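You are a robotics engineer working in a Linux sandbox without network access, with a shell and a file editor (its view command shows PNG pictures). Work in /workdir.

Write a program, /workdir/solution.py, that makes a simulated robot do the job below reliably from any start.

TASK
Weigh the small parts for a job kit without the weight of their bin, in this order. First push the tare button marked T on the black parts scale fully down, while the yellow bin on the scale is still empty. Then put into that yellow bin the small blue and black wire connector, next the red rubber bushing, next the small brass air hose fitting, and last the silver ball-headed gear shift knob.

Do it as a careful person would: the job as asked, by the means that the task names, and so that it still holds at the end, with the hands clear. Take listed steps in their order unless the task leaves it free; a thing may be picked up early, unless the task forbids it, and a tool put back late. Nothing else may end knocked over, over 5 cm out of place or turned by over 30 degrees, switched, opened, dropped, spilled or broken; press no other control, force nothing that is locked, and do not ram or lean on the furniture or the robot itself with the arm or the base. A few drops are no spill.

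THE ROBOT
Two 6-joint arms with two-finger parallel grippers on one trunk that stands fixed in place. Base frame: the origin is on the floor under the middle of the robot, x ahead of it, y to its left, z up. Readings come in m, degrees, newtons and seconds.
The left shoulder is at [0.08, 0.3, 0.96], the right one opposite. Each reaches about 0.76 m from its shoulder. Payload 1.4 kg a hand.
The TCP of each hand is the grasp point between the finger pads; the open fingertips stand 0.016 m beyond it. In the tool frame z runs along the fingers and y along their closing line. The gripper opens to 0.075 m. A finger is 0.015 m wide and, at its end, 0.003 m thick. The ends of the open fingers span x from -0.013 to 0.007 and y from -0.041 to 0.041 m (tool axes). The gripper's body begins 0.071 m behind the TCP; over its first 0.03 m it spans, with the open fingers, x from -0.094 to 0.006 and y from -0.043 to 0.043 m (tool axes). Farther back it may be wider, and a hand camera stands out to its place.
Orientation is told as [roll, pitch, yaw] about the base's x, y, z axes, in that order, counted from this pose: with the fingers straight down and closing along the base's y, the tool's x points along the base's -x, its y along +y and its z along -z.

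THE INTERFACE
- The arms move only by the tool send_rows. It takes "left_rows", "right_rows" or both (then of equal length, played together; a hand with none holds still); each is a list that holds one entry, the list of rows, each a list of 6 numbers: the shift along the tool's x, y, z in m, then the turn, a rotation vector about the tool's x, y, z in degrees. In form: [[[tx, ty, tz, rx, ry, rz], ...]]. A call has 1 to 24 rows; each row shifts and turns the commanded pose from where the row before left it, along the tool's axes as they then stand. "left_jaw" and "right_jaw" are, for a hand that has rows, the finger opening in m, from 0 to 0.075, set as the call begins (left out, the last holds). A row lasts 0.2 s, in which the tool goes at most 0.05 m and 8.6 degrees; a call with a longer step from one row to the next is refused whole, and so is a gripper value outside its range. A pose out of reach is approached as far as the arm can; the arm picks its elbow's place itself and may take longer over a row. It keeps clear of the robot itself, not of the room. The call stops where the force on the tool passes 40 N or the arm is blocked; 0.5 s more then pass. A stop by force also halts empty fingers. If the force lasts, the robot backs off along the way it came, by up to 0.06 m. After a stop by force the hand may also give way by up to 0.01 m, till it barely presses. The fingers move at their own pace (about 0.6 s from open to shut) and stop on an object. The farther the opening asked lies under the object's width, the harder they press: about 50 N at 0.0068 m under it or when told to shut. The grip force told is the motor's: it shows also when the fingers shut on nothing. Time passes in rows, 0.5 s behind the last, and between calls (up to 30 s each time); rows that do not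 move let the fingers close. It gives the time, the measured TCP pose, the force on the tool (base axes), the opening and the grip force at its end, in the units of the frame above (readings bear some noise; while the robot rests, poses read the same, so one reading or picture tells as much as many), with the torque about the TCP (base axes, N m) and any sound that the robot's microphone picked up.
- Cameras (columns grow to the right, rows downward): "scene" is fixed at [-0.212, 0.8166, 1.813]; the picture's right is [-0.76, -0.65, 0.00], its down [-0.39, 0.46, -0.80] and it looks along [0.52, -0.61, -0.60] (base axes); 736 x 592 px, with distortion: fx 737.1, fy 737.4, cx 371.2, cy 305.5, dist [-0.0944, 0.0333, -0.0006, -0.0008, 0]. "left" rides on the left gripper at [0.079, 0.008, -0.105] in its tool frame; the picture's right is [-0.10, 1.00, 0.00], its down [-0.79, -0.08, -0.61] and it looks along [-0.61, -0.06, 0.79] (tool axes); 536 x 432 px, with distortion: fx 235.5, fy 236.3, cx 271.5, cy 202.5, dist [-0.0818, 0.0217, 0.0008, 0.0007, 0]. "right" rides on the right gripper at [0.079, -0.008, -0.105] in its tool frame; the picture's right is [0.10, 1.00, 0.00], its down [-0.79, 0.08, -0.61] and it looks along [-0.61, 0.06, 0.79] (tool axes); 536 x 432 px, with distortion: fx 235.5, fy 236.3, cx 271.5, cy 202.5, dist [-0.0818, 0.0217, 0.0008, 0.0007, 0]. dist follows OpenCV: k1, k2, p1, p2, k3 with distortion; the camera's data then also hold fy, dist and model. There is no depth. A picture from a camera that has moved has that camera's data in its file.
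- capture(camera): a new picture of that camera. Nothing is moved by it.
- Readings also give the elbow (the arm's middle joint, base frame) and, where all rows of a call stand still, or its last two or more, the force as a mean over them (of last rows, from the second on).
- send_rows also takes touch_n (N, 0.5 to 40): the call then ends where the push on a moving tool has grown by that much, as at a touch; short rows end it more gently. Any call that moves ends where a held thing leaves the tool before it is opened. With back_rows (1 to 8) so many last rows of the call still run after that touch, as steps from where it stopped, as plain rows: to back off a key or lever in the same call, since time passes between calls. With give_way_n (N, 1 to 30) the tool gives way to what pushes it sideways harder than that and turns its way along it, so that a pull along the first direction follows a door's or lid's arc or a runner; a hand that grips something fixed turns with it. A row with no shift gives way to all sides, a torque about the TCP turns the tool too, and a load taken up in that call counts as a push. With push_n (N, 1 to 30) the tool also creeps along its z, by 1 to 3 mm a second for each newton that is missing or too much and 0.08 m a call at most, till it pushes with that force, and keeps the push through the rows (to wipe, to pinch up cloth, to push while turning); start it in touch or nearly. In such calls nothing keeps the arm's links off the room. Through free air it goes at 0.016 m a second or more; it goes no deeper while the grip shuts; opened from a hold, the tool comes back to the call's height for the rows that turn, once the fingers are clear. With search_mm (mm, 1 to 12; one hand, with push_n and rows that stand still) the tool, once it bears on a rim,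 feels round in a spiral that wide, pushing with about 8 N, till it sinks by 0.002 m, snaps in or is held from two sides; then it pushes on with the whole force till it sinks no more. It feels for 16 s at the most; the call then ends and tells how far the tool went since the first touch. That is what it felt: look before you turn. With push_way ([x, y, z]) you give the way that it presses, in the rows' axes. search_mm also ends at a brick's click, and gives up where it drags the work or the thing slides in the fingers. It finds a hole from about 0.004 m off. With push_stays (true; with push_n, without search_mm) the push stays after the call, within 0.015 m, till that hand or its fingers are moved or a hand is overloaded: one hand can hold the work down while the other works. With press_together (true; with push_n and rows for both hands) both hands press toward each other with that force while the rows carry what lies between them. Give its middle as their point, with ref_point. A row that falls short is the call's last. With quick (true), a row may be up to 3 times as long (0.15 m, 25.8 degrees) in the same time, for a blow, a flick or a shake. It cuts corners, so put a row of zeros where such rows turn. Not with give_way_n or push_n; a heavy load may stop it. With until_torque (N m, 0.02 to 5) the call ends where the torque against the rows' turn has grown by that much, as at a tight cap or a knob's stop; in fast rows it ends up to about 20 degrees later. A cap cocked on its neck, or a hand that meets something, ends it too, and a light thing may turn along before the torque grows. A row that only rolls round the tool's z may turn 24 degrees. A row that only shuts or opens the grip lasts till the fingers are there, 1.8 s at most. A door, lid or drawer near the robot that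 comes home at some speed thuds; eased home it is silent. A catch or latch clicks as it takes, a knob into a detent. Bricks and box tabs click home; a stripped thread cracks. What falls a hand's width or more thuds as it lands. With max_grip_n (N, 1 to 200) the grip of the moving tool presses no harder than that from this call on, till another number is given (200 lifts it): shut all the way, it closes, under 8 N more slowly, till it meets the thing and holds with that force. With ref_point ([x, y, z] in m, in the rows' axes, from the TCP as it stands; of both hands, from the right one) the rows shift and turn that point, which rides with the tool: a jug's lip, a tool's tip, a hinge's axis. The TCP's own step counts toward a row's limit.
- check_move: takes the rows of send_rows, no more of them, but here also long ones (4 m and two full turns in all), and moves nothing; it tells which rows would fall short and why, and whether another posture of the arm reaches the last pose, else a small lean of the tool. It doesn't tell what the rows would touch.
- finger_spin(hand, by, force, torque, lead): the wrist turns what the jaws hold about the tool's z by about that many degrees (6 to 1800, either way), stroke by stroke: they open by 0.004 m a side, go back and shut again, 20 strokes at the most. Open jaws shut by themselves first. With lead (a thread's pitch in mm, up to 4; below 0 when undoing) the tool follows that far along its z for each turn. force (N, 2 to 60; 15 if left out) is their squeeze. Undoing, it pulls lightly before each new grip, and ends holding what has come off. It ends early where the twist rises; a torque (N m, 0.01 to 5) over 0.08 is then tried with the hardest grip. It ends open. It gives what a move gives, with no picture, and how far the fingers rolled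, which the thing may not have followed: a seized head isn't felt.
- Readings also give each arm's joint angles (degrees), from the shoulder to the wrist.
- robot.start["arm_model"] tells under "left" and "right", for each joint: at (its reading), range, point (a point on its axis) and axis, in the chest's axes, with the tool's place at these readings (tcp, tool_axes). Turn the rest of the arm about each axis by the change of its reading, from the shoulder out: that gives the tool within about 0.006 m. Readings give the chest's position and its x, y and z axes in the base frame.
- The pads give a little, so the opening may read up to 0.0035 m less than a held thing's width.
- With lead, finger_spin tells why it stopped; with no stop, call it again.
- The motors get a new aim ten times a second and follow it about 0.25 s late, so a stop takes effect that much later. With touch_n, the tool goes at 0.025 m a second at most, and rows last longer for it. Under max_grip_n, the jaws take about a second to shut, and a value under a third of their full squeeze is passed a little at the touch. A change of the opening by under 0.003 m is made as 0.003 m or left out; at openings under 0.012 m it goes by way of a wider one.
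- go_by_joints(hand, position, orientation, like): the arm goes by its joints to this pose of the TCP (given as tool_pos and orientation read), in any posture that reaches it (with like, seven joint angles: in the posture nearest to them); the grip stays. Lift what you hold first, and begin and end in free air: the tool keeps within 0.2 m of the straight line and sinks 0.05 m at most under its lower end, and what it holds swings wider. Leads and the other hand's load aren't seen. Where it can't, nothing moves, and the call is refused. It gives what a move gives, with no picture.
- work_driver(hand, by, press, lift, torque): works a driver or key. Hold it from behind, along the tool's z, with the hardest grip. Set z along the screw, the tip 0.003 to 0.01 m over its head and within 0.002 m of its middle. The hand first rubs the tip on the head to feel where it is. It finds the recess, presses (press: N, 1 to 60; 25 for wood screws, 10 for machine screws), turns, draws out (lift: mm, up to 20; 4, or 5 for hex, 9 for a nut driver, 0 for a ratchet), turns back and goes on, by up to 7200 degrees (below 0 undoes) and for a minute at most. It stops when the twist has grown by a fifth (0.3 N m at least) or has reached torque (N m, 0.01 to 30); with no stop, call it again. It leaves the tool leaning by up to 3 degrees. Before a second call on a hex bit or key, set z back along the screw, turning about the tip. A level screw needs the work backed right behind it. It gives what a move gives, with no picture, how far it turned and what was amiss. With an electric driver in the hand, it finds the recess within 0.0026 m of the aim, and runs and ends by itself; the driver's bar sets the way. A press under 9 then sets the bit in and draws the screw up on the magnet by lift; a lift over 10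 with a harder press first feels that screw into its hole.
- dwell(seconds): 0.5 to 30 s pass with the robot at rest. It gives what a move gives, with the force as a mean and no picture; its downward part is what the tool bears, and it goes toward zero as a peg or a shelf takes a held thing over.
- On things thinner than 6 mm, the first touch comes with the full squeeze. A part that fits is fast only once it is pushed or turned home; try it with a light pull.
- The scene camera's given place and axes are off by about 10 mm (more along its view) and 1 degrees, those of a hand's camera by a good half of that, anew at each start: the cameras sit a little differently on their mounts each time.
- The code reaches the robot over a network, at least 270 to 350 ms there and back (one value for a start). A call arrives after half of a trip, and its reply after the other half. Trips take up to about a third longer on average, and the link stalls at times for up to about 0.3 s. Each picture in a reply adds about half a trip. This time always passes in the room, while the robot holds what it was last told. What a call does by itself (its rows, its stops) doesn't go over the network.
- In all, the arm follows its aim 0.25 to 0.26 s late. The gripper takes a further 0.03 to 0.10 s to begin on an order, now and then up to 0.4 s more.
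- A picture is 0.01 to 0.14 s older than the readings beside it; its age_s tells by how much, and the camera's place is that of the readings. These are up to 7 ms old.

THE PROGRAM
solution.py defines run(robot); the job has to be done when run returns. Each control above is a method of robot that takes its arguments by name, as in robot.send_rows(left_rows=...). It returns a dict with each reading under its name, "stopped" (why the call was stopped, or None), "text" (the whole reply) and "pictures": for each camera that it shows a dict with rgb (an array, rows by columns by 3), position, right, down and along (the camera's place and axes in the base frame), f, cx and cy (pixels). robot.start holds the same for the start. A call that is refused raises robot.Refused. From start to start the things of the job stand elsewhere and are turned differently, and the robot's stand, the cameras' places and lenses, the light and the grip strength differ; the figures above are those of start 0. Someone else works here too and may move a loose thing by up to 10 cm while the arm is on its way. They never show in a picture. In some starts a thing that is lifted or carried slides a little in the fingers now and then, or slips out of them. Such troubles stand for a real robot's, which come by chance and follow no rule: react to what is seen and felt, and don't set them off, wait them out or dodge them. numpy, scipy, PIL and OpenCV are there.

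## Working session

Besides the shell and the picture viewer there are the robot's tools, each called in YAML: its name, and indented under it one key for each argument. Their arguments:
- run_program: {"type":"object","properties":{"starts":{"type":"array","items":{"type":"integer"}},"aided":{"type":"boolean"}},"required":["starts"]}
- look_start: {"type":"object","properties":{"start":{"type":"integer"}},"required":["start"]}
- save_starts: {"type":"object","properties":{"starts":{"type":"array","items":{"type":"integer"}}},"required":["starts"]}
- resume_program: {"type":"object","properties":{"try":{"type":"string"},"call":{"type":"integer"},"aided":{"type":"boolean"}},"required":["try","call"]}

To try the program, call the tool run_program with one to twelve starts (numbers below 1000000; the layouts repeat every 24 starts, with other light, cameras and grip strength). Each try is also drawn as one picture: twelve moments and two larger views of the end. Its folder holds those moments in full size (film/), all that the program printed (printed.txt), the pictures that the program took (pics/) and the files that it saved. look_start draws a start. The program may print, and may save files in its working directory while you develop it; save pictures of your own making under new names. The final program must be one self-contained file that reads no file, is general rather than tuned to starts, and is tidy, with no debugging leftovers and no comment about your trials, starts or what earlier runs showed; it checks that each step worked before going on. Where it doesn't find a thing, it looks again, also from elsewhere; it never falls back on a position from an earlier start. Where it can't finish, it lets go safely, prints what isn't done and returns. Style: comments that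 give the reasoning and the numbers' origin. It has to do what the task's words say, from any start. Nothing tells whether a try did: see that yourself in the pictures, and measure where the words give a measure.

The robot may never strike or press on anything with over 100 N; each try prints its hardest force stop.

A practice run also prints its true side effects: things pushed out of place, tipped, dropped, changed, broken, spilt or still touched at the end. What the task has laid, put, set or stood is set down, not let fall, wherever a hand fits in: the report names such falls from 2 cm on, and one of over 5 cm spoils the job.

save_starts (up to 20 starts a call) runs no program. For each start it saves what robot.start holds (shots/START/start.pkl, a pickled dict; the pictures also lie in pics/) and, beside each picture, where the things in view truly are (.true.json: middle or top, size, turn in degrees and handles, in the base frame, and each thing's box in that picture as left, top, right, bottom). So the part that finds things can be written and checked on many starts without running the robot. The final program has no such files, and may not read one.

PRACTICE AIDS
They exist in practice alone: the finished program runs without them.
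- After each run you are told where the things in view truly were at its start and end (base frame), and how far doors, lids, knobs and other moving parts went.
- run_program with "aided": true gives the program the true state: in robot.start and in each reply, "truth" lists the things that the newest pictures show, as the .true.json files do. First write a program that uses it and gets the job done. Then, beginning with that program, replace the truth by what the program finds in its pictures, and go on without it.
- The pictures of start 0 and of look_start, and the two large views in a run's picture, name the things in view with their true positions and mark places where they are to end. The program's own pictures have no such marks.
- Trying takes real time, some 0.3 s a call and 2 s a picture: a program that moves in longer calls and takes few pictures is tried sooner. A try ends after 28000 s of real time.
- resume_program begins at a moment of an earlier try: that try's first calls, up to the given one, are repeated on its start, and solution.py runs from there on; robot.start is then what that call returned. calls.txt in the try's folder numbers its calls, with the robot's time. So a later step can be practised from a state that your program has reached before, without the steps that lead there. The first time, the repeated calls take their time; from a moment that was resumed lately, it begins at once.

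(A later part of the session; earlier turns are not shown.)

```bash
cd /workdir; cat src/40_parts.py src/50_vision.py
```

```text
# ----------------------------------------------------------------- the parts

def block(xs, ys, zs):
    return grid(*(np.linspace(low, high, 2 + int((high - low) / 0.009))
                  for low, high in (xs, ys, zs)))


def rod(*rings):
    """Points of a round body, from (x, z, diameter) of its level cross sections."""
    angles = np.linspace(0, 2 * np.pi, 12, endpoint=False)
    return np.concatenate([np.c_[x + width / 2 * np.cos(angles), width / 2 * np.sin(angles),
                                 np.full(12, z)] for x, z, width in rings])


# A grip: the point between the pads, the part's width there, and a price for
# being less secure. The jaws close along `along` (flat faces) or square to
# `around` (round bodies); a ball has neither.
Grip = namedtuple("Grip", "point width price along around", defaults=(0.0, None, None))
# A kind of part: convex pieces, those of them that show its colour, the
# rotation vectors (degrees) of the ways it can lie, its grips, the height of its
# middle when lying, and the preferred spot along the bin.
class Kind:
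    def __init__(self, name, pieces, coloured, rests, grips, low_middle, spot, gap=1, halo=30, pivot=None):
        self.name, self.pieces, self.coloured, self.rests = name, pieces, coloured, rests
        self.grips, self.low_middle, self.spot = grips, low_middle, spot
        self.gap, self.halo = gap, halo
        self.body = np.concatenate(pieces)
        self.middle = (self.body.min(0) + self.body.max(0)) / 2
        self.pivot = self.middle if pivot is None else np.array(pivot)


X_AXIS, Y_AXIS, Z_AXIS = np.eye(3)
BALL_RADIUS, BALL_HEIGHT, STEM_END = 0.016, 0.018, 0.056

# Sizes were measured in calibrated hand-camera pictures; z = 0 is the underside.
# The spots fill the bin from the back, so that the hand which comes in over the
# low front never has to pass over a part.
CONNECTOR = Kind(
    "wire connector",
    pieces=[block((-0.0255, -0.001), (-0.0085, 0.0085), (0, 0.011)),
            rod((0.018, 0.013, 0.0075), (0.020, 0.023, 0.0075), (0.022, 0.033, 0.0075)),
            block((-0.001, 0.023), (-0.01, 0.01), (0, 0.013))],
    coloured=2, rests=[(0, 0, 0), (90, 0, 0), (-90, 0, 0), (0, 155, 0)],
    grips=[Grip((0.004, 0, 0.007), 0.020, along=Y_AXIS),
           Grip((-0.001, 0, 0.007), 0.049, 0.6, along=X_AXIS),
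           Grip((0.002, 0, 0.007), 0.013, 0.3, along=Z_AXIS),
           Grip((0.0205, 0, 0.025), 0.008, 1.2, around=Z_AXIS)],
    low_middle=0.012, spot=-0.06)
BUSHING = Kind(
    "rubber bushing",
    pieces=[rod((0, 0, 0.016), (0, 0, 0.037), (0, 0.004, 0.037)),
            rod((0, 0.004, 0.032), (0, 0.015, 0.032), (0, 0.027, 0.032), (0, 0.027, 0.016))],
    coloured=2, rests=[(0, 0, 0), (180, 0, 0), (0, 96, 0)],
    grips=[Grip((0, 0, 0.015), 0.033, around=Z_AXIS),
           Grip((0, 0, 0.021), 0.033, 0.3, around=Z_AXIS),
           Grip((0, 0, 0.0135), 0.027, 0.1, along=Z_AXIS)],
    low_middle=0.0135, spot=-0.025, gap=17)
FITTING = Kind(
    "air fitting",
    pieces=[rod((0, 0, 0.0175), (0, 0.010, 0.0175)),
            rod((0, 0.010, 0.012), (0, 0.020, 0.012), (0, 0.030, 0.0105), (0, 0.038, 0.008))],
    coloured=2, rests=[(0, 0, 0), (0, 97, 0)],
    grips=[Grip((0, 0, 0.017), 0.012, around=Z_AXIS),
           Grip((0, 0, 0.026), 0.011, 0.4, around=Z_AXIS)],
    low_middle=0.012, spot=0.015, gap=7, halo=10)
KNOB = Kind(
    "shift knob",
    pieces=[rod(*[(0, BALL_HEIGHT + BALL_RADIUS * np.sin(angle), 2 * BALL_RADIUS * np.cos(angle))
                  for angle in np.radians([-75, -40, 0, 40, 75])]),
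            block((0.015, STEM_END), (-0.004, 0.004), (0.003, 0.017)),
            block((-0.01, 0.01), (-0.01, 0.01), (0, 0.003))],
    coloured=0, rests=[(0, 0, 0), (80, 0, 0), (-80, 0, 0)],
    grips=[Grip((0, 0, BALL_HEIGHT), 2 * BALL_RADIUS)],
    low_middle=0.015, spot=0.055, pivot=(0, 0, BALL_HEIGHT))
JOB_ORDER = [CONNECTOR, BUSHING, FITTING, KNOB]

# ------------------------------------------------------------- finding things

def support(bin_frame, points):
    """Height of what lies under the points: bin floor, scale plate or bench."""
    x, y, _ = np.moveaxis(into(bin_frame, points), -1, 0)
    return np.select([(abs(x) < BIN_HALF_WIDTH) & (abs(y) < BIN_HALF_LENGTH),
                      (x > SCALE_X[0]) & (x < SCALE_X[1]) & (abs(y) < SCALE_Y[1])],
                     [BIN_FLOOR, PLATE], BENCH)


def in_bin(bin_frame, points):
    return support(bin_frame, points) == BIN_FLOOR


def at_hand(bin_frame, points):
    """Whether points lie on the stretch of bench that the hands can work on. The
    scale stands 1 cm from the bench's edge."""
    x, y, _ = np.moveaxis(into(bin_frame, points), -1, 0)
    return (x > SCALE_X[0] - 0.025) & (x < 0.2) & (abs(y) < 0.5)


def resting(kind, rest, x, y, yaw, level):
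    """The frame of a part that lies in one of its ways, its pivot over x, y."""
    rotation = turn([0, 0, yaw]) @ turn(np.radians(rest))
    pivot = rotation @ kind.pivot
    return pose(rotation, [x - pivot[0], y - pivot[1], level - (kind.body @ rotation[2]).min()])


def likeness(kind, rgb, inside):
    """How much each pixel's colour is the part's, from 0 to 1.

    Measured hues (degrees) and saturations: bushing -2 to 5 and over 0.7; fitting
    30 to 40 and over 0.73; wood about 40 and 0.53; bin about 46 and 0.9. The
    connector has 220 to 230 and over 0.6, but inside the bin, where the light is
    yellow, it is only just bluer than red.
    """
    rgb = rgb.astype(np.float32)
    hue, saturation, value = cv2.split(cv2.cvtColor(rgb, cv2.COLOR_RGB2HSV))
    saturation = saturation * value / (value + 8)  # dark pixels are mostly noise

    def within(low, high, fade):
        off = abs((hue - (low + high) / 2 + 180) % 360 - 180) - (high - low) / 2
        return np.clip(1 - off / fade, 0, 1)

    if kind is CONNECTOR and inside:
        return np.clip(0.4 + 2.5 * (rgb[..., 2] - rgb[..., 0]) / (value + 8), 0, 1)
    if kind is CONNECTOR:
        return within(218, 245, 12) * np.clip(saturation / 0.65, 0, 1)
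    if kind is BUSHING:
        return within(-4, 8, 14) * np.clip(saturation / 0.4 - 0.8, 0, 1)
    return (within(26, 33, 12) if inside else within(27, 40, 12)) * np.clip(saturation / 0.8, 0, 1)


class Patch:
    """The surroundings of a spot in a picture, straightened, at 1 mm a pixel."""

    def __init__(self, picture, spot, bin_frame, half):
        self.eye, self.half = picture.frame[:3, 3], half
        self.distance = np.linalg.norm(spot - self.eye)
        toward = unit(spot - self.eye)
        right = unit(np.cross(toward, UP))
        self.axes = np.c_[right, np.cross(toward, right), toward]
        steps = np.arange(-half, half + 1) * 0.001
        plane = spot + steps[None, :, None] * right + steps[:, None, None] * self.axes[:, 1]
        source = picture.project(plane)
        self.rgb = cv2.remap(picture.rgb, source.astype(np.float32), None, cv2.INTER_LINEAR,
                             borderMode=cv2.BORDER_REPLICATE)
        self.shown = (picture.shows(source)
                      & ~behind_bin(bin_frame, self.eye, plane, 0.02)).astype(np.float32)

    def pixels(self, points):
        local = (points - self.eye) @ self.axes
        return local[..., :2] / local[..., 2:] * self.distance * 1000 + self.half


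class ColourPatch(Patch):
    """Judges a pose by how well the part's outline covers its colour."""

    def __init__(self, kind, picture, spot, bin_frame):
        super().__init__(picture, spot, bin_frame, 45)
        self.kind = kind
        like = likeness(kind, self.rgb, in_bin(bin_frame, spot))
        # Wood and bin are somewhat like brass, so the surroundings set the zero.
        ground = cv2.medianBlur((like * 255).astype(np.uint8), 75 if kind is BUSHING else 51) / 255
        like = np.clip(2 * (like - ground) / (1.05 - ground) - 0.4, 0, 1).astype(np.float32)
        # Closing bridges the highlights on brass and the bushing's bore.
        gap = cv2.getStructuringElement(cv2.MORPH_ELLIPSE, (kind.gap, kind.gap))
        like = cv2.morphologyEx(like, cv2.MORPH_OPEN, np.ones((3, 3), np.uint8))
        self.evidence = cv2.morphologyEx(like, cv2.MORPH_CLOSE, gap) * self.shown

    def paint(self, frame):
        """Where the part shows its colour; nearer pieces cover farther ones."""
        image = np.zeros(self.shown.shape, np.uint8)
        pieces = [out_of(frame, piece) for piece in self.kind.pieces]
        for k in np.argsort([-np.linalg.norm(piece.mean(0) - self.eye) for piece in pieces]):
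            hull = cv2.convexHull((self.pixels(pieces[k]) * 16).astype(np.int32))
            cv2.fillConvexPoly(image, hull, int(k < self.kind.coloured), shift=4)
        return image.astype(np.float32)

    def pull(self, frame):
        """The level shift, of up to 25 mm, that lays the part on the most colour."""
        cover = cv2.matchTemplate(np.pad(self.evidence, 25), self.paint(frame), cv2.TM_CCORR)
        ray = self.axes @ np.r_[(np.array(cv2.minMaxLoc(cover)[3]) - 25) / 1000, self.distance]
        straight = self.axes[:, 2] * self.distance
        return (ray * straight[2] / ray[2] - straight)[:2]

    def match(self, frame):
        painted = self.paint(frame)
        common = np.vdot(painted, self.evidence)
        # A third of what is out of sight counts as amiss, so glimpses rank low.
        expected = (2 * np.vdot(painted, self.shown) + painted.sum()) / 3
        around = cv2.dilate(painted, np.ones((2 * self.kind.halo + 1,) * 2, np.uint8))
        return common / (np.vdot(around, self.evidence) + expected - common + 1)


CIRCLE = np.c_[np.cos(np.arange(24) * np.pi / 12), np.sin(np.arange(24) * np.pi / 12)]


class Shading:
    """Cues for the knob, which mirrors its surroundings and has no fixed colour.
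    They hardly depend on brightness or contrast."""

    def __init__(self, rgb, shown):
        rgb = rgb.astype(np.float32)
        image = cv2.GaussianBlur(np.log(rgb + 20), (0, 0), 0.9)
        dx, dy = (cv2.Sobel(image, -1, *order, scale=1 / 8) for order in ((1, 0), (0, 1)))
        slope = np.sqrt((dx * dx + dy * dy).mean(2)) + 1e-6
        # The slope's direction as a doubled angle, so that its sign drops out.
        scale = shown / (slope * (slope + 0.03))
        self.cosine, self.sine = (dx * dx - dy * dy).mean(2) * scale, (2 * dx * dy).mean(2) * scale
        self.light = image.mean(2)
        self.grey = np.clip(2.2 - 4 * np.ptp(rgb, axis=2) / (rgb.max(2) + 8), 0, 1) * shown

    def edge(self, pixels, normals):
        """Near 1 on an edge with that normal, near -1 on one across it."""
        x, y = np.moveaxis(unit(normals), -1, 0)
        return sample(self.cosine, pixels) * (x * x - y * y) + sample(self.sine, pixels) * 2 * x * y

    def ball(self, centre, rim):
        """How much a circle, with rim as offsets from its centre, looks like the
        ball: grey, brightest in the middle, and shaded in rings."""
        rings = sum(self.edge(centre + share * rim, rim) for share in (1, 0.8, 0.55))
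        dome = np.tanh((sample(self.light, centre + 0.35 * rim)
                        - sample(self.light, centre + 0.85 * rim)) / 0.15)
        return (rings + dome).mean(-1) / 3 * sample(self.grey, centre + 0.4 * rim).mean(-1)


class KnobPatch(Patch):
    """Judges a pose of the knob by its ball and by the edges of its stem."""

    def __init__(self, _, picture, spot, bin_frame):
        super().__init__(picture, spot, bin_frame, 70)
        self.shading = Shading(self.rgb, self.shown)

    def pull(self, _):
        return np.zeros(2)

    def match(self, frame):
        centre, radius = self.pixels(out_of(frame, KNOB.pivot)), BALL_RADIUS * 1000
        corners = cv2.convexHull(self.pixels(out_of(frame, KNOB.pieces[1])).astype(np.float32))[:, 0]
        sides = np.roll(corners, -1, 0) - corners
        points = corners + np.linspace(0.05, 0.95, 8)[:, None, None] * sides
        weight = np.linalg.norm(sides, axis=1) * (np.linalg.norm(points - centre, axis=2) > radius + 2)
        stem = self.shading.edge(points, sides[:, ::-1] * [1, -1])
        # The added weight keeps a stem that would lie hidden from scoring by luck.
        return (0.8 * self.shading.ball(centre, radius * CIRCLE)
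                + 0.4 * (stem * weight).sum() / (weight.sum() + 200))


def patch_of(kind, picture, spot, bin_frame):
    return (KnobPatch if kind is KNOB else ColourPatch)(kind, picture, spot, bin_frame)


Sighting = namedtuple("Sighting", "match frame")


def fit_part(kind, pictures, spot, bin_frame):
    """The resting pose near a spot that agrees best with all the pictures."""
    patches = [patch_of(kind, picture, spot, bin_frame) for picture in pictures]
    level = support(bin_frame, spot)
    fits = []
    for rest in kind.rests:
        def match(place, rest=rest):
            frame = resting(kind, rest, *place, level)
            return np.mean([patch.match(frame) for patch in patches])

        starts = [np.r_[spot[:2] + patches[-1].pull(resting(kind, rest, *spot[:2], yaw, level)), yaw]
                  for yaw in np.radians(np.arange(0, 360, 10))]
        for start in sorted(starts, key=match)[-3:]:
            value, place = climb(match, start, np.array([0.003, 0.003, 0.15]))
            # The first way of lying is the usual one, and wins a close race.
            fits.append(Sighting(value - 0.03 * (rest != kind.rests[0]),
                                 resting(kind, rest, *place, level)))
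    return max(fits, key=lambda fit: fit.match)


def aim_at(kind, picture, frame, bin_frame):
    """The pose shifted, square to the line of sight, onto the part as pictured."""
    patch = patch_of(kind, picture, out_of(frame, kind.pivot), bin_frame)

    def match(shift):
        return patch.match(shifted(frame, patch.axes[:, :2] @ shift))

    start = max(grid(*[np.arange(-0.012, 0.0121, 0.002)] * 2), key=match)
    value, shift = climb(match, start, np.array([0.001, 0.001]))
    return Sighting(value, shifted(frame, patch.axes[:, :2] @ shift))


def coloured_spots(kind, picture, bin_frame):
    """Places of blobs that have the part's colour and about its size."""
    spots = []
    for inside in (False, True):
        mask = (likeness(kind, picture.rgb, inside) > (0.8 if kind is FITTING else 0.6))
        mask = cv2.morphologyEx((mask & (picture.hidden == 0)).astype(np.uint8), cv2.MORPH_CLOSE,
                                np.ones((3, 3), np.uint8))
        _, _, stats, middles = cv2.connectedComponentsWithStats(mask)
        for count, pixel in zip(stats[1:, cv2.CC_STAT_AREA], middles[1:]):
            for level in (BIN_FLOOR, PLATE, BENCH):
                spot = picture.on_level(pixel, level + 0.012)[0]
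                if support(bin_frame, spot) >= level:
                    break
            area = count * (into(picture.frame, spot)[2] / picture.focal[0]) ** 2
            if (count > 12 and 0.4e-4 < area < 25e-4 and at_hand(bin_frame, spot)
                    and in_bin(bin_frame, spot) == inside
                    and not behind_bin(bin_frame, picture.frame[:3, 3], spot)):
                spots.append(spot)
    return spots


def ball_spots(picture, bin_frame):
    """The few places where a grey ball of the knob's size is likeliest to lie."""
    xs, ys = np.arange(-0.15, 0.2, 0.003), np.arange(-0.5, 0.5, 0.003)
    spots = out_of(bin_frame, grid(xs, ys, [0]))
    spots[:, 2] = support(bin_frame, spots) + BALL_HEIGHT
    eye, score = picture.frame[:3, 3], np.zeros(len(spots))
    near = (picture.shows(picture.project(spots), 8) & ~behind_bin(bin_frame, eye, spots)
            & (np.linalg.norm(spots - eye, axis=1) < 0.45))
    toward = unit(spots[near] - eye)
    right = unit(np.cross(toward, UP))
    rim = BALL_RADIUS * CIRCLE @ np.stack([right, np.cross(toward, right)], 1)
    centres = picture.project(spots[near, None])
    score[near] = Shading(picture.rgb, picture.hidden == 0).ball(
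        centres, picture.project(spots[near, None] + rim) - centres)
    peaks = score == ndimage.maximum_filter(score.reshape(len(xs), -1), 11).ravel()
    return [spots[k] for k in np.argsort(-score * peaks)[:3] if score[k] > 0.33]


def find_part(kind, picture, bin_frame):
    """All sightings of a part in one picture, the best first."""
    spots = (ball_spots(picture, bin_frame) if kind is KNOB
             else coloured_spots(kind, picture, bin_frame))
    return sorted((fit_part(kind, [picture], spot, bin_frame) for spot in spots),
                  key=lambda sighting: -sighting.match)


Panel = namedtuple("Panel", "button text_width")


def read_scale(picture, bin_frame):
    """The top of the T button and the width of the display's text, or None."""
    # The strip of the plate before the bin, seen from above at 0.5 mm a pixel and
    # at the height of the button's top, 3 mm over the plate.
    xs, ys = np.arange(-0.065, -0.145, -0.0005), np.arange(0.07, -0.11, -0.0005)
    points = out_of(bin_frame, grid(xs, ys, [0.003])).reshape(len(xs), len(ys), 3)
    pixels = picture.project(points)
    pale = sample(picture.rgb.min(2).astype(np.float32), pixels) * picture.shows(pixels)

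    def seek(image, template):
        _, likeness, _, (column, row) = cv2.minMaxLoc(
            cv2.matchTemplate(image, template, cv2.TM_CCOEFF_NORMED))
        return likeness, row + len(template) // 2, column + template.shape[1] // 2

    # The display is a pale window of 24 by 61 mm on the black plate.
    window_seen, row, column = seek(pale[:, :260], np.pad(np.ones((48, 122), np.float32), 8))
    display = pale[row - 16:row + 16, column - 55:column + 56].min(0)
    ink = np.flatnonzero(display < (np.percentile(display, 95) + display.min()) / 2)
    # To its right stands a white T, 10 mm high and 9 mm wide.
    letter = np.zeros((37, 37), np.float32)
    letter[9:13, 10:27] = letter[9:28, 17:20] = 1
    letter_seen, row, offset = seek(pale[:, column + 70:], cv2.GaussianBlur(letter, (0, 0), 2))
    if window_seen < 0.55 or letter_seen < 0.6 or len(ink) == 0:
        return None
    return Panel(points[row, column + 70 + offset], np.ptp(ink) * 0.0005)
```

```bash
cd /workdir; cat src/60_planning.py src/70_hand.py
```

```text
# ------------------------------------------------------------------- planning

# The camera's housing meets a level top 0.016 to 0.018 m below the lens.
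CAMERA_RADIUS = 0.018


class Terrain:
    """Height map of the bench, the scale, the bin and the given parts."""

    CELL, CORNER, SHAPE = 0.002, np.array([-0.2, -1.0]), (700, 1000)

    def __init__(self, bin_frame, parts):
        self.bin_frame, self.swollen = bin_frame, {}
        self.height = np.full(self.SHAPE, BENCH, np.float32)
        x, y = grid(np.arange(*SCALE_X, 0.001), np.arange(-0.1, 0.1, 0.001)).T
        inset = np.minimum(BIN_HALF_WIDTH - abs(x), BIN_HALF_LENGTH - abs(y))
        z = np.select([inset > BIN_WALL, inset > 0, abs(y) < SCALE_Y[1]],
                      [BIN_WALL, rim_height(y), 0], -1)
        self.add(out_of(bin_frame, np.c_[x, y, z]))
        for kind, frame in parts:
            for piece in kind.pieces:
                # Lines between all pairs of its points fill a convex piece.
                pairs = out_of(frame, piece)
                self.add(np.linspace(pairs[:, None], pairs[None], 9).reshape(-1, 3))

    def cells(self, points):
        cell = np.rint((points[..., :2] - self.CORNER) / self.CELL).astype(np.int32)
        return cell[..., 0] * self.SHAPE[1] + cell[..., 1]

    def add(self, points):
        np.maximum.at(self.height.reshape(-1), self.cells(points), points[:, 2])

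    def sunk(self, points, margin):
        """How far the deepest point (last axis but one) lies under the top of
        anything within the margin beside it."""
        if margin not in self.swollen:
            size = 2 * round(margin / self.CELL) + 1
            disc = cv2.getStructuringElement(cv2.MORPH_ELLIPSE, (size, size))
            self.swollen[margin] = cv2.dilate(self.height, disc).reshape(-1)
        tops = self.swollen[margin].take(self.cells(points), mode="clip")
        return (tops - points[..., 2]).max(-1)


def hand_points(opening, lens):
    """Points on fingers, gripper body, camera and its stalk, in tool axes; close
    enough together that a wall with its margins cannot pass between them."""
    levels = np.r_[0.016, 0.013, np.arange(0.010, -0.072, -0.008)]
    shell = block((-0.094, 0.007), (-0.048, 0.048), (-0.10, -0.071))
    on_edge = ((shell == shell.min(0)) | (shell == shell.max(0))).sum(1) >= 2
    ball = BALL_DIRECTIONS * CAMERA_RADIUS + lens
    stalk = np.linspace([0, 0, -0.115], lens + [0.008, 0, -0.008], 10)
    return np.concatenate([finger_points(opening, sign, levels, 3) for sign in (-1, 1)]
                          + [shell[on_edge], ball, stalk]).astype(np.float32)


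BALL_DIRECTIONS = unit(np.delete(grid(*[[-1, 0, 1]] * 3), 13, 0))


class Attitudes:
    """A fan of hand orientations for working near one place.

    The arm reaches the bench only with the fingers leaning outward, by up to 60
    degrees, and the camera then hangs under the hand; so every grasp and every
    release is found by search. Each orientation is held both as it will be read
    (for the reach) and as it will truly be (for everything else).
    """

    def __init__(self, pose_filter, place, headings, tilts, rolls):
        self.chain = pose_filter.chain
        outward = place - self.chain.root
        bearing = np.degrees(np.arctan2(outward[1], outward[0]))
        angles = grid(bearing + np.asarray(headings), tilts, rolls)
        read = np.tile(pose(np.eye(3), place), (len(angles), 1, 1))
        read[:, :3, :3] = (Rotation.from_euler("ZY", angles[:, :2] * [1, -1], degrees=True)
                           * Rotation.from_matrix(FINGERS_DOWN)
                           * Rotation.from_euler("Z", angles[:, 2:], degrees=True)).as_matrix()
        twist = pose_filter.effects(read) @ pose_filter.state
        self.read, self.shift = read[:, :3, :3], twist[:, :3]
        self.true = Rotation.from_rotvec(twist[:, 3:]).as_matrix() @ self.read
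        self.veer, self.tilt, self.roll = abs(angles[:, 0] - bearing), angles[:, 1], angles[:, 2]

    def room(self, index, tcp):
        return self.chain.room(self.read[index], tcp - self.shift[index])

    def points(self, index, tcp, local):
        return (local @ self.true[index].swapaxes(-1, -2).astype(np.float32)
                + tcp[..., None, :].astype(np.float32))


def room_price(room):
    """Near a joint's limit there is little left for the last corrections."""
    return np.where(room < 4, np.inf, np.clip(18 - room, 0, None) / 20)


def trespass(points, free_area):
    """How far points reach beyond the area that is known to be clear. Other
    things stand around it, so leaning out over them has its price."""
    sides = ConvexHull(free_area[:, :2]).equations
    return np.clip((points[..., :2] @ sides[:, :2].T + sides[:, 2]).max((-1, -2)), 0, None)


Grasp = namedtuple("Grasp", "price tool width opening")


def plan_grasps(hand, kind, frame, terrain, free_area):
    """Collision-free grasps of a part, cheapest first and unlike each other."""
    fan = Attitudes(hand.filter, out_of(frame, kind.middle), np.arange(-72, 73, 8),
                    np.arange(6, 68, 3), np.arange(-96, 97, 8))
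    closing = fan.true[:, :, 1]
    slant = np.degrees(np.arcsin(abs(closing[:, 2])))
    found = []
    for grip in kind.grips:
        skew = np.zeros(len(slant))
        if grip.along is not None:
            skew = np.degrees(np.arccos(np.minimum(abs(closing @ frame[:3, :3] @ grip.along), 1)))
        if grip.around is not None:
            skew = np.degrees(np.arcsin(abs(closing @ frame[:3, :3] @ grip.around)))
        index = np.flatnonzero((skew < 20) & (slant < 25))
        base = (grip.price + (skew / 14) ** 2 + (slant / 16) ** 2 + (fan.veer / 60) ** 2
                + (fan.tilt / 70) ** 2)
        # 12 mm of air on either side of the part, or 6 mm where it is tight; the
        # part sits on the pads' middle line, at the TCP or nearer the tips.
        for (air, air_price), (seat, seat_price) in product(
                [(0.012, 0), (0.006, 0.8)],
                [((-0.004, 0, 0.001), 0), ((-0.002, 0, 0.006), 0.2), ((0, 0, 0.010), 0.7)]):
            opening = min(grip.width + 2 * air, FULLY_OPEN)
            tcp = out_of(frame, grip.point) - fan.true[index] @ seat
            near = fan.room(index, tcp) > 4
            tried, tcp = index[near], tcp[near]
            points = fan.points(tried, tcp, hand_points(opening, hand.lens))
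            # The hand keeps 2.5 mm over what is under it; up to 4 mm of that
            # may be won by gripping higher.
            rise = np.clip(terrain.sunk(points, 0.002) + 0.0025, 0, None)
            tcp = tcp + rise[:, None] * UP
            tight = terrain.sunk(points, 0.006) > rise + 0.002
            price = (base[tried] + air_price + seat_price + rise / 0.004 + 0.5 * tight
                     + room_price(fan.room(tried, tcp))
                     + (trespass(points[:, ::3], free_area) / 0.03) ** 2)
            found += [Grasp(price[k], pose(fan.true[tried[k]], tcp[k]), grip.width, opening)
                      for k in np.argsort(price + 1e3 * (rise > 0.004))[:150]
                      if rise[k] <= 0.004 and np.isfinite(price[k])]
    chosen = []
    for grasp in sorted(found, key=lambda grasp: grasp.price):
        if len(chosen) == 30 or chosen and grasp.price > chosen[0].price + 3:
            break
        # Unlike: turned by some 15 degrees or shifted by 4 mm.
        if all(np.abs((grasp.tool - other.tool)[:3] / [0.25, 0.25, 0.25, 0.004]).max() > 1
               for other in chosen):
            chosen.append(grasp)
    return chosen


Release = namedtuple("Release", "price tool fall")
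# The jaws open by this much to let go; more would only need room in the bin.
LET_GO = 0.012


class ReleasePlanner:
    """Where and how one hand can let a part go low inside the bin."""

    def __init__(self, hand, terrain, width):
        self.terrain = terrain
        spots = out_of(terrain.bin_frame, grid(
            np.arange(-0.04, 0.041, 0.008), np.arange(-0.075, 0.076, 0.01), [0.025]))
        self.fan = fan = Attitudes(hand.filter, spots.mean(0), np.arange(-48, 49, 12),
                                   np.arange(8, 73, 4), np.arange(-108, 109, 12))
        shape = hand_points(width + LET_GO, hand.lens)
        rows = []
        for k in range(len(fan.true)):
            tcp = spots[fan.room(k, spots - 0.01 * UP) > 4]
            # The camera alone rules out most, and is quickly tested.
            tcp = tcp[terrain.sunk(fan.points(k, tcp, shape[-36:]), 0.004) < 0.035]
            points = fan.points(k, tcp, shape)
            lowest = tcp[:, 2] + terrain.sunk(points, 0.004) + 0.003
            roomy = tcp[:, 2] + terrain.sunk(points, 0.010) + 0.003
            rows.append(np.c_[np.full(len(tcp), k), tcp[:, :2], lowest, roomy][
                lowest < BIN_FLOOR + 0.06])
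        rows = np.concatenate(rows)
        self.index, self.tcp, self.roomy = rows[:, 0].astype(int), rows[:, 1:4], rows[:, 4]

    def best(self, kind, held):
        """The cheapest release of a part whose pose in the tool frame is held."""
        if len(self.index) == 0:
            return None
        points = self.fan.points(self.index, self.tcp, out_of(held, kind.body).astype(np.float32))
        rise = np.clip(self.terrain.sunk(points, 0.006) + 0.001, 0, None)
        tcp = self.tcp + rise[:, None] * UP
        turned = self.fan.true[self.index]
        centre = into(self.terrain.bin_frame, tcp + turned @ out_of(held, kind.middle))
        fall = centre[:, 2] - BIN_WALL - kind.low_middle
        extent = abs(into(self.terrain.bin_frame, points)[..., :2]).max(1)
        inside = np.all(extent < np.array([BIN_HALF_WIDTH, BIN_HALF_LENGTH]) - 0.006, 1)
        tight = (np.clip(self.roomy - tcp[:, 2], 0, 0.01)
                 + np.clip(self.terrain.sunk(points, 0.012) - rise, 0, 0.01))
        # A fall of 2 cm is no longer setting down, hence the steep rise toward it.
        # Lying too far to the front takes room from the parts that follow.
        ahead = centre[:, 1] - kind.spot
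        price = ((np.clip(fall, 0, None) / 0.011) ** 2 + tight / 0.012
                 + np.maximum(ahead / 0.025, -ahead / 0.08) + abs(centre[:, 0]) / 0.1
                 + (self.fan.veer[self.index] / 60) ** 2 + (self.fan.roll[self.index] / 150) ** 2
                 + room_price(self.fan.room(self.index, tcp)) + np.where(inside, 0, np.inf))
        k = price.argmin()
        return Release(price[k], pose(turned[k], tcp[k]), fall[k]) if price[k] < np.inf else None


def plan_transfer(hand, kind, frame, others, free_area):
    """The grasp that is cheapest together with the release it allows, or None."""
    bin_frame = hand.filter.bin_frame
    emptied, planners = Terrain(bin_frame, others), {}
    best, least = None, np.inf
    for grasp in plan_grasps(hand, kind, frame, Terrain(bin_frame, others + [(kind, frame)]),
                             free_area):
        if grasp.price >= least:
            break
        if grasp.width not in planners:
            planners[grasp.width] = ReleasePlanner(hand, emptied, grasp.width)
        release = planners[grasp.width].best(kind, np.linalg.inv(grasp.tool) @ frame)
        if release and grasp.price + release.price < least:
            best, least = grasp, grasp.price + release.price
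    return best


def plan_press(hand, button, terrain):
    """The most upright pose with the shut fingertips on the button, or None."""
    fan = Attitudes(hand.filter, button, np.arange(-24, 25, 8), np.arange(10, 61, 3),
                    np.arange(-48, 49, 12))
    index = np.arange(len(fan.true))
    tcp = button - fan.true @ FINGERTIP
    shape = hand_points(0, hand.lens)
    behind_tips = fan.points(index, tcp, shape[shape[:, 2] < -0.01])
    price = (fan.tilt / 30 + (fan.veer / 30) ** 2 + (fan.roll / 40) ** 2
             + room_price(fan.room(index, tcp))
             + np.where(terrain.sunk(behind_tips, 0.012) < -0.008, 0, np.inf))
    k = price.argmin()
    return pose(fan.true[k], tcp[k]) if price[k] < np.inf else None


def plan_view(hand, targets, terrain, free_area):
    """The pose from which the hand's camera sees most of the target points."""
    centre = targets.mean(0)
    fan = Attitudes(hand.filter, centre, np.arange(-30, 31, 15), np.arange(20, 61, 10),
                    np.arange(-100, 101, 25))
    places = centre + grid(np.arange(-0.24, 0.03, 0.03), np.arange(-0.18, 0.19, 0.03),
                           [0.12, 0.15, 0.18, 0.21])
    shape = hand_points(FULLY_OPEN, hand.lens)[::4]
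    best, least = None, np.inf
    for k, axes in enumerate(fan.true):
        tcp = places[fan.room(k, places) > 10]
        points = fan.points(k, tcp, shape)
        tcp = tcp[(terrain.sunk(points, 0.02) < -0.025) & (trespass(points, free_area) < 0.02)]
        eyes = (tcp + axes @ hand.lens)[:, None]
        seen = hand.blank.shows(hand.blank.pixels((targets - eyes) @ axes @ hand.mount[:3, :3]), 15)
        seen &= ~behind_bin(terrain.bin_frame, eyes, targets)
        # Among equals, the steeper and the less twisted view is taken.
        price = (unit(centre - eyes[:, 0])[:, 2] / 4 - seen.mean(1)
                 + (fan.roll[k] / 400) ** 2 + (fan.veer[k] / 200) ** 2)
        if len(price) and price.min() < least:
            best, least = pose(axes, tcp[price.argmin()]), price.min()
    return best

# -------------------------------------------------------------------- a hand

class Interrupted(Exception):
    """A step went wrong; the caller backs off, looks and tries again."""


class Hand:
    """One arm with its gripper and camera."""

    def __init__(self, robot, side):
        self.robot, self.side, self.reply = robot, side, robot.start
        self.sign = 1 if side == "left" else -1
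        self.chain = Chain(robot.start, side)
        self.command = self.read
        # The first picture stands for the camera when a view is planned.
        self.blank = Picture(robot.start["pictures"][side])
        self.told = np.linalg.inv(self.read) @ self.blank.frame
        self.blank.hidden = hand_silhouette(self.blank, self.told, FULLY_OPEN)
        self.mount, self.filter = self.told, None
        self.cargo = np.zeros((0, 3))  # points of the held part, in tool axes

    @property
    def read(self):
        turned = Rotation.from_euler("xyz", self.reply[self.side + "_orientation"], degrees=True)
        return pose(turned.as_matrix() @ FINGERS_DOWN, self.reply[self.side + "_tool_pos"])

    @property
    def true(self):
        return self.filter.true(self.read)

    @property
    def opening(self):
        return self.reply[self.side + "_width"]

    @property
    def lens(self):
        return self.mount[:3, 3]

    def send(self, rows, jaw=None, **options):
        if jaw is not None:
            options[self.side + "_jaw"] = float(np.clip(jaw, 0, FULLY_OPEN))
        self.reply = self.robot.send_rows(**{self.side + "_rows": [rows]}, **options)
        if self.reply["stopped"]:
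            self.command = self.read
            raise Interrupted(self.reply["stopped"])

    def set_jaws(self, opening, **options):
        self.send([[0.0] * 6], opening, **options)

    def follow(self, path, pace=0.03, jaw=None):
        """Command the poses one after the other; pace is in metres per row."""
        rows = []
        for goal in path:
            twist = twist_between(self.command, goal)
            count = 1 + int(max(np.linalg.norm(twist[:3]) / pace,
                                np.degrees(np.linalg.norm(twist[3:])) / 7))
            for _ in range(count):
                to_tool = self.command[:3, :3].T / count
                rows.append([*(to_tool @ twist[:3]).tolist(),
                             *np.degrees(to_tool @ twist[3:]).tolist()])
                self.command = nudged(self.command, twist / count)
        for first in range(0, len(rows), 24):
            self.send(rows[first:first + 24], jaw)

    def snapshot(self):
        """A picture whose pose rests on the readings alone, and those readings."""
        picture = Picture(self.robot.capture(camera=self.side)["pictures"][self.side])
        read = picture.frame @ np.linalg.inv(self.told)
        picture.frame = read @ self.mount
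        picture.hidden = hand_silhouette(picture, self.mount, self.opening)
        cargo = picture.pixels(into(self.mount, self.cargo)).round().astype(np.int32)
        if len(cargo):
            cv2.fillConvexPoly(picture.hidden, cv2.convexHull(cargo), 1)
        return picture, read

    def look(self):
        """A picture with its true pose; the bin in it, if any, corrects the filter."""
        picture, read = self.snapshot()
        picture.bin_points = self.filter.correct(picture, read, self.mount)
        return picture

    def travel(self, goal, terrain, hover=0.0, jaw=None):
        """Go up, across by the joints, and end at least hover above a read pose,
        with 2 cm to spare beside and under the hand. Tells the height above it."""
        first, last = self.chain.angles(self.command), self.chain.angles(goal)
        steps = [self.chain.forward(angles) for angles in np.linspace(
            first, last, 2 + int(abs(last - first).max() / 2.5))]
        shape = np.r_[hand_points(max(self.opening, jaw or 0), self.lens), self.cargo]
        need = np.array([terrain.sunk(out_of(self.filter.true(step), shape), 0.02)
                         for step in steps]) + 0.02
        need[-1] = max(need[-1], hover)
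        # One hump: the hand rises early and comes down late.
        need = ndimage.maximum_filter1d(np.clip(need, 0, None), 7, mode="nearest")
        heights = np.minimum(np.maximum.accumulate(need), np.maximum.accumulate(need[::-1])[::-1])
        path = [self.chain.lifted(step, height) for step, height in zip(steps, heights)]
        if heights[0] > 0.005:
            self.follow(path[:1], 0.015)
        self.follow(path[2:-1:2] + path[-1:], jaw=jaw)
        return heights[-1]

    def lower(self, goal, height):
        """Come down to a height above a true pose. The soft joints trail their
        command by up to a centimetre, but steadily while the way stays the same,
        so the present lag is added. Tells what is left to go."""
        wanted = self.chain.lifted(self.filter.to_read(goal), height)
        lag = np.clip(twist_between(self.read, self.command), -MOST_LAG, MOST_LAG)
        self.follow([nudged(wanted, lag)], 0.01)
        return twist_between(self.read, wanted)

    def rise(self, height):
        self.follow([self.chain.lifted(self.command, height)], 0.015)


# Lag beyond this comes from leaning on something and is not made up for.
MOST_LAG = np.r_[[0.015] * 3, np.radians([2.0] * 3)]
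```

```bash
cd /workdir; cat dev/a1.py dev/logs.py dev/t4.py dev/data.py dev/corpus.py; ls runs; ls runs/008_start2
```

```text
# aided prototype of the job
import pickle,time
NAMES=dict(zip([k.name for k in JOB_ORDER],['wire connector','sway bar bushing','air fitting','shift knob']))
LOG=[]; TRUTH={}
_out=open('out.txt','w')
def print(*a): _out.write(' '.join(map(str,a))+'\n'); _out.flush()
def mm(v): return (np.asarray(v)*1000).round(1).tolist()
class Spy:
    def __init__(s,r): s.r=r; s.start=r.start; TRUTH.update({t['name']:t for t in r.start['truth']})
    def send_rows(s,**k):
        o=s.r.send_rows(**k)
        if o['stopped'] or 'sound' in o['text'].lower(): print('   TEXT',o['text'][:400].replace('\n',' | '))
        return o
    def capture(s,**k):
        o=s.r.capture(**k); TRUTH.update({t['name']:t for t in o.get('truth',[])}); return o
def tframe(k):
    t=TRUTH[NAMES[k.name]]; F=flat_pose(*t['centre'][:2],t['foot_top_z'][0],np.radians(t['yaw']))
    return shifted(F,-0.02*F[:3,0]) if k is KNOB else F
def look(h,tag):
    p=h.look(); d=dict(p.__dict__); d['rgb']=cv2.imencode('.png',p.rgb)[1]; d['hidden']=cv2.imencode('.png',p.hidden)[1]
    LOG.append(dict(tag=tag,side=h.side,pic=d,truth=dict(TRUTH),bin=h.filter.bin_frame,mount=h.mount,opening=h.opening)); print('   look',len(LOG)-1,tag,p.bin_points); return p
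def low(h,G,z):
    e=h.lower(G,z); l=twist_between(h.read,h.command); print('   lower',z,'err',mm(e[:3]),np.degrees(e[3:]).round(1),'lag',mm(l[:3]),np.degrees(l[3:]).round(1)); return e
def desc(h,T):
    z=T[:3,2]; hd=np.degrees(np.arctan2(z[1],z[0])); tl=np.degrees(np.arccos(-z[2])); rl=np.degrees(turn_vector(hand_axes(hd,tl,0).T@T[:3,:3])[2])
    R=h.filter.to_read(T); return 'h%d t%d r%d room%d'%(hd,tl,rl,h.chain.room(R[:3,:3],R[:3,3]))
def lookout(h,bearing,r=0.36,z=1.13,tilt=33):
    a=np.radians(bearing*h.sign); return pose(hand_axes(bearing*h.sign,tilt,0),np.r_[h.chain.root[:2]+r*np.array([np.cos(a),np.sin(a)]),z])
def job(robot):
    B=flat_pose(*TRUTH['parts bin']['centre'][:2],PLATE,0); H={}
    for side in('left','right'):
        h=H[side]=Hand(robot,side); h.filter=PoseFilter(h.chain,B)
        h.follow([pose(FINGERS_DOWN,[0.3,h.sign*0.3,1.0]),pose(hand_axes(0,62,0),[0.4,h.sign*0.3,1.22])],0.04)
        h.mount,sh=fit_mount(h.told,[(h.snapshot()[0],h.opening)]); print(side,'mount',sh)
        h.follow([lookout(h,-22)]); look(h,'lookout'); h.follow([lookout(h,0)]); look(h,'park')
    parts={k.name:(k,tframe(k)) for k in JOB_ORDER}
    free=np.r_[out_of(B,grid(SCALE_X,SCALE_Y,[0])),np.concatenate([f[:3,3]+0.045*BALL_DIRECTIONS for k,f in parts.values()]),grid([0.1,0.4],[-0.4,0.4],[0])]
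    ter=lambda: Terrain(B,parts.values())
    h=H['right']; b=np.array(TRUTH['parts scale tare button']['handles'][0]); G=plan_press(h,b,ter()); print('press',desc(h,G))
    h.travel(h.filter.to_read(G),ter(),0.06,jaw=0.0); look(h,'button'); low(h,G,0.035); look(h,'button'); low(h,G,0.015); low(h,G,0.006)
    h.follow([shifted(h.command,-0.02*UP)],0.004); print('   tip',mm(out_of(h.true,FINGERTIP)-b),h.reply['right_ft_force']); look(h,'pressed'); print('   button',TRUTH['parts scale tare button']['now'])
    h.rise(0.07); look(h,'tared')
    for k in JOB_ORDER:
        hn=H['right' if k in(CONNECTOR,BUSHING) else 'left']
        if hn is not h: h.travel(lookout(h,0),ter()); h=hn
        for attempt in range(4):
          try:
            F=tframe(k); parts[k.name]=(k,F); others=[v for n,v in parts.items() if n!=k.name]; t0=time.process_time()
            g=plan_transfer(h,k,F,others,free); print(k.name,'grasp %.1f w%d'%(g.price,g.width*1000),desc(h,g.tool),'cpu %.0f'%(time.process_time()-t0),'clock',h.reply['clock'])
            z=h.travel(h.filter.to_read(g.tool),ter(),0.06,jaw=g.opening); print('   hover',round(z,3))
            for z in(0.06,0.025):
                low(h,g.tool,z); look(h,'hover '+k.name)
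                d=twist_between(F,tframe(k))
                if np.abs(d[:3]).max()>0.003: raise Interrupted('moved %s at %s'%(mm(d[:3]),z))
            low(h,g.tool,0.008); low(h,g.tool,0)
            h.set_jaws(0,max_grip_n=30); held=np.linalg.inv(h.true)@F; print('   width',h.opening,h.reply[h.side+'_finger_force'])
            h.cargo=out_of(held,k.body); del parts[k.name]
            h.rise(0.04); look(h,'lifted '+k.name); print('   width',h.opening,'in hand',mm(into(h.true,TRUTH[NAMES[k.name]]['centre'])),'exp',mm(out_of(held,k.middle)))
            w=max(g.width,h.opening); r=ReleasePlanner(h,ter(),w).best(k,held); print('   release %.1f fall %d'%(r.price,r.fall*1000),desc(h,r.tool),mm(into(B,out_of(r.tool@held,k.middle))))
            z=h.travel(h.filter.to_read(r.tool),ter(),0.04); print('   hover',round(z,3)); look(h,'over '+k.name)
            print('   width',h.opening,'in hand',mm(into(h.true,TRUTH[NAMES[k.name]]['centre'])))
            for f in(0.8,0.5,0.2,0): low(h,r.tool,round(z*f,3))
            robot.capture(camera='scene'); c0=np.array(TRUTH[NAMES[k.name]]['centre'])
            h.set_jaws(w+LET_GO); h.cargo=h.cargo[:0]; h.rise(0.05)
            t0=time.process_time(); V=plan_view(h,out_of(B,grid(np.linspace(-.04,.04,5),np.linspace(-.075,.075,7),[0.012])),ter(),free); print('   view',desc(h,V),mm(into(B,(V@h.mount)[:3,3])),'cpu %.0f'%(time.process_time()-t0))
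            h.travel(h.filter.to_read(V),ter(),jaw=FULLY_OPEN); look(h,'inspect '+k.name)
            t=TRUTH[NAMES[k.name]]; print('   before',mm(into(B,c0)),'after',mm(into(B,t['centre'])),'tilt',t['tilt'],'bin',mm(into(B,TRUTH['parts bin']['centre'])),TRUTH['parts bin']['yaw'])
            parts[k.name]=(k,shifted(r.tool@held,-r.fall*UP))
            for x in H.values(): x.filter.doubt_bin()
            break
          except Interrupted as e:
            print('INTERRUPTED',e); h.cargo=h.cargo[:0]; look(h,'lost '+k.name); h.travel(lookout(h,-15),ter()); look(h,'search '+k.name); t=TRUTH[NAMES[k.name]]; print('   now',t['centre'],t['tilt'])
            if np.all(abs(into(B,t['centre'])[:2])<[.05,.09]): break
    h.travel(lookout(h,-22),ter()); look(h,'end'); print('clock',h.reply['clock'])
def run(robot):
    try: job(Spy(robot))
    finally: pickle.dump(LOG,open('log.pkl','wb'))
from data import *
import cv2,numpy as np
def load(run,Picture):
    L=pickle.load(open(f'/workdir/runs/{run}/log.pkl','rb'))
    for l in L:
        p=Picture.__new__(Picture); p.__dict__=l['pic']; p.rgb=cv2.imdecode(p.rgb,-1); p.hidden=cv2.imdecode(p.hidden,-1); l['pic']=p; l['run']=run
    return L
if __name__=='__main__':
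    from mont import mont
    L=load(sys.argv[1],lib('10')['Picture']); ims=[]
    for k in eval(sys.argv[2]):
        im=np.ascontiguousarray(L[k]['pic'].rgb[::-1,::-1,::-1][130:]); cv2.putText(im,'%d %s'%(k,L[k]['tag']),(5,20),0,0.6,(0,255,0),2); ims.append(im)
    mont(ims,int(sys.argv[3]) if len(sys.argv)>3 else 3,'/workdir/pics/a.png',float(sys.argv[4]) if len(sys.argv)>4 else 1)
from corpus import *; G=lib('50'); globals().update(G)
import json,time
from kin import read_pose
np.set_printoptions(precision=1,suppress=True,linewidth=170)
for r in sorted(glob.glob('../runs/00[78]_*')):
    run=r.split('/')[-1]; L=load(run,Picture); st=pickle.load(open('../shots/%s/start.pkl'%run.split('start')[1],'rb')); B=L[0]['bin']; o=[]; raw={}
    for side in('left','right'):
        f=[f for f in sorted(glob.glob(r+'/pics/*_%s.json'%side)) if not f.endswith('000_%s.json'%side)][1]; d=json.load(open(f)); l=[l for l in L if l['side']==side][0]
        told=np.linalg.inv(read_pose(st,side))@Picture(st['pictures'][side]).frame; d=dict(st['pictures'][side],**{k:d[k] for k in('position','right','down','along')}); d['rgb']=l['pic'].rgb
        p=Picture(d); rd=p.frame@np.linalg.inv(told); p.frame=rd@l['mount']; p.hidden=l['pic'].hidden; t0=time.time(); F=find_bin(p); raw[side]=(p,rd,l['mount'],F)
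        o.append(None if F is None else np.r_[(F[:2,3]-B[:2,3])*1000,np.degrees(turn_vector(F[:3,:3])[2])])
    print(run,*o,'%.1fs'%(time.time()-t0),end=' | ')
    for l in L:
        if l['tag'] in('button','tared') or l['tag']=='lookout':
            P=read_scale(l['pic'],B); print(None if P is None else '%s %d'%((P.button-l['truth']['parts scale tare button']['handles'][0])[:2]*1000,P.text_width*1000),end=' ')
    print()
import pickle,glob,sys,os
def lib(upto='99'):
    g={}
    for f in sorted(glob.glob('/workdir/src/[0-9]*.py')):
        if os.path.basename(f)[:2]<=upto: exec(compile(open(f).read(),f,'exec'),g)
    return g
def survey(path):
    L=pickle.load(open(path,'rb')); V={'left':[],'right':[]}; last={}
    for l in L:
        if l[0]=='move': last[l[1]]=l[3]
        if l[0]=='cap' and l[1]!='scene': V[l[1]].append((l[3]['pictures'][l[1]],last[l[1]]))
    return L[0][3],V
def views(Picture,path='/workdir/dev/views.pkl'):
    V=pickle.load(open(path,'rb'))
    for v in V:
        p=Picture.__new__(Picture); p.__dict__=v['pic']; v['pic']=p
    return V
from logs import *
NAMES={'wire connector':'wire connector','rubber bushing':'sway bar bushing','air fitting':'air fitting','shift knob':'shift knob'}
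def corpus(Picture,pats=('007_*','008_*'),survey_too=True):
    if survey_too:
        for v in views(Picture):
            v['tag']='survey%d'%v['k']; v['run']=v['run'].split('/')[2]; v['i']=v['k']; yield v
    for pat in pats:
        for r in sorted(glob.glob('/workdir/runs/'+pat)):
            for i,l in enumerate(load(r.split('/')[-1],Picture)): l['i']=i; yield l
def tframe(G,k,v):
    """true frame in the bin-anchored world of the log"""
    t=v['truth'].get(NAMES[k.name])
    if t is None: return None,None
    F=G['flat_pose'](*t['centre'][:2],t['foot_top_z'][0],np.radians(t['yaw']))
    if k.name=='shift knob': F=G['shifted'](F,-0.02*F[:3,0])
    b=v['truth']['parts bin']; TB=G['flat_pose'](*b['centre'][:2],G['PLATE'],np.radians(b['yaw']-180))
    return v['bin']@np.linalg.inv(TB)@F,t
002_start1
003_start6
004_start6
005_start0
005_start11
005_start14
005_start18
005_start2
005_start4
005_start8
005_start9
006_start6
007_start0
007_start3
008_start1
008_start10
008_start12
008_start13
008_start15
008_start2
008_start5
008_start7
009_start7
calls.txt
film
film.png
log.pkl
out.txt
pics
printed.txt
solution.py
```

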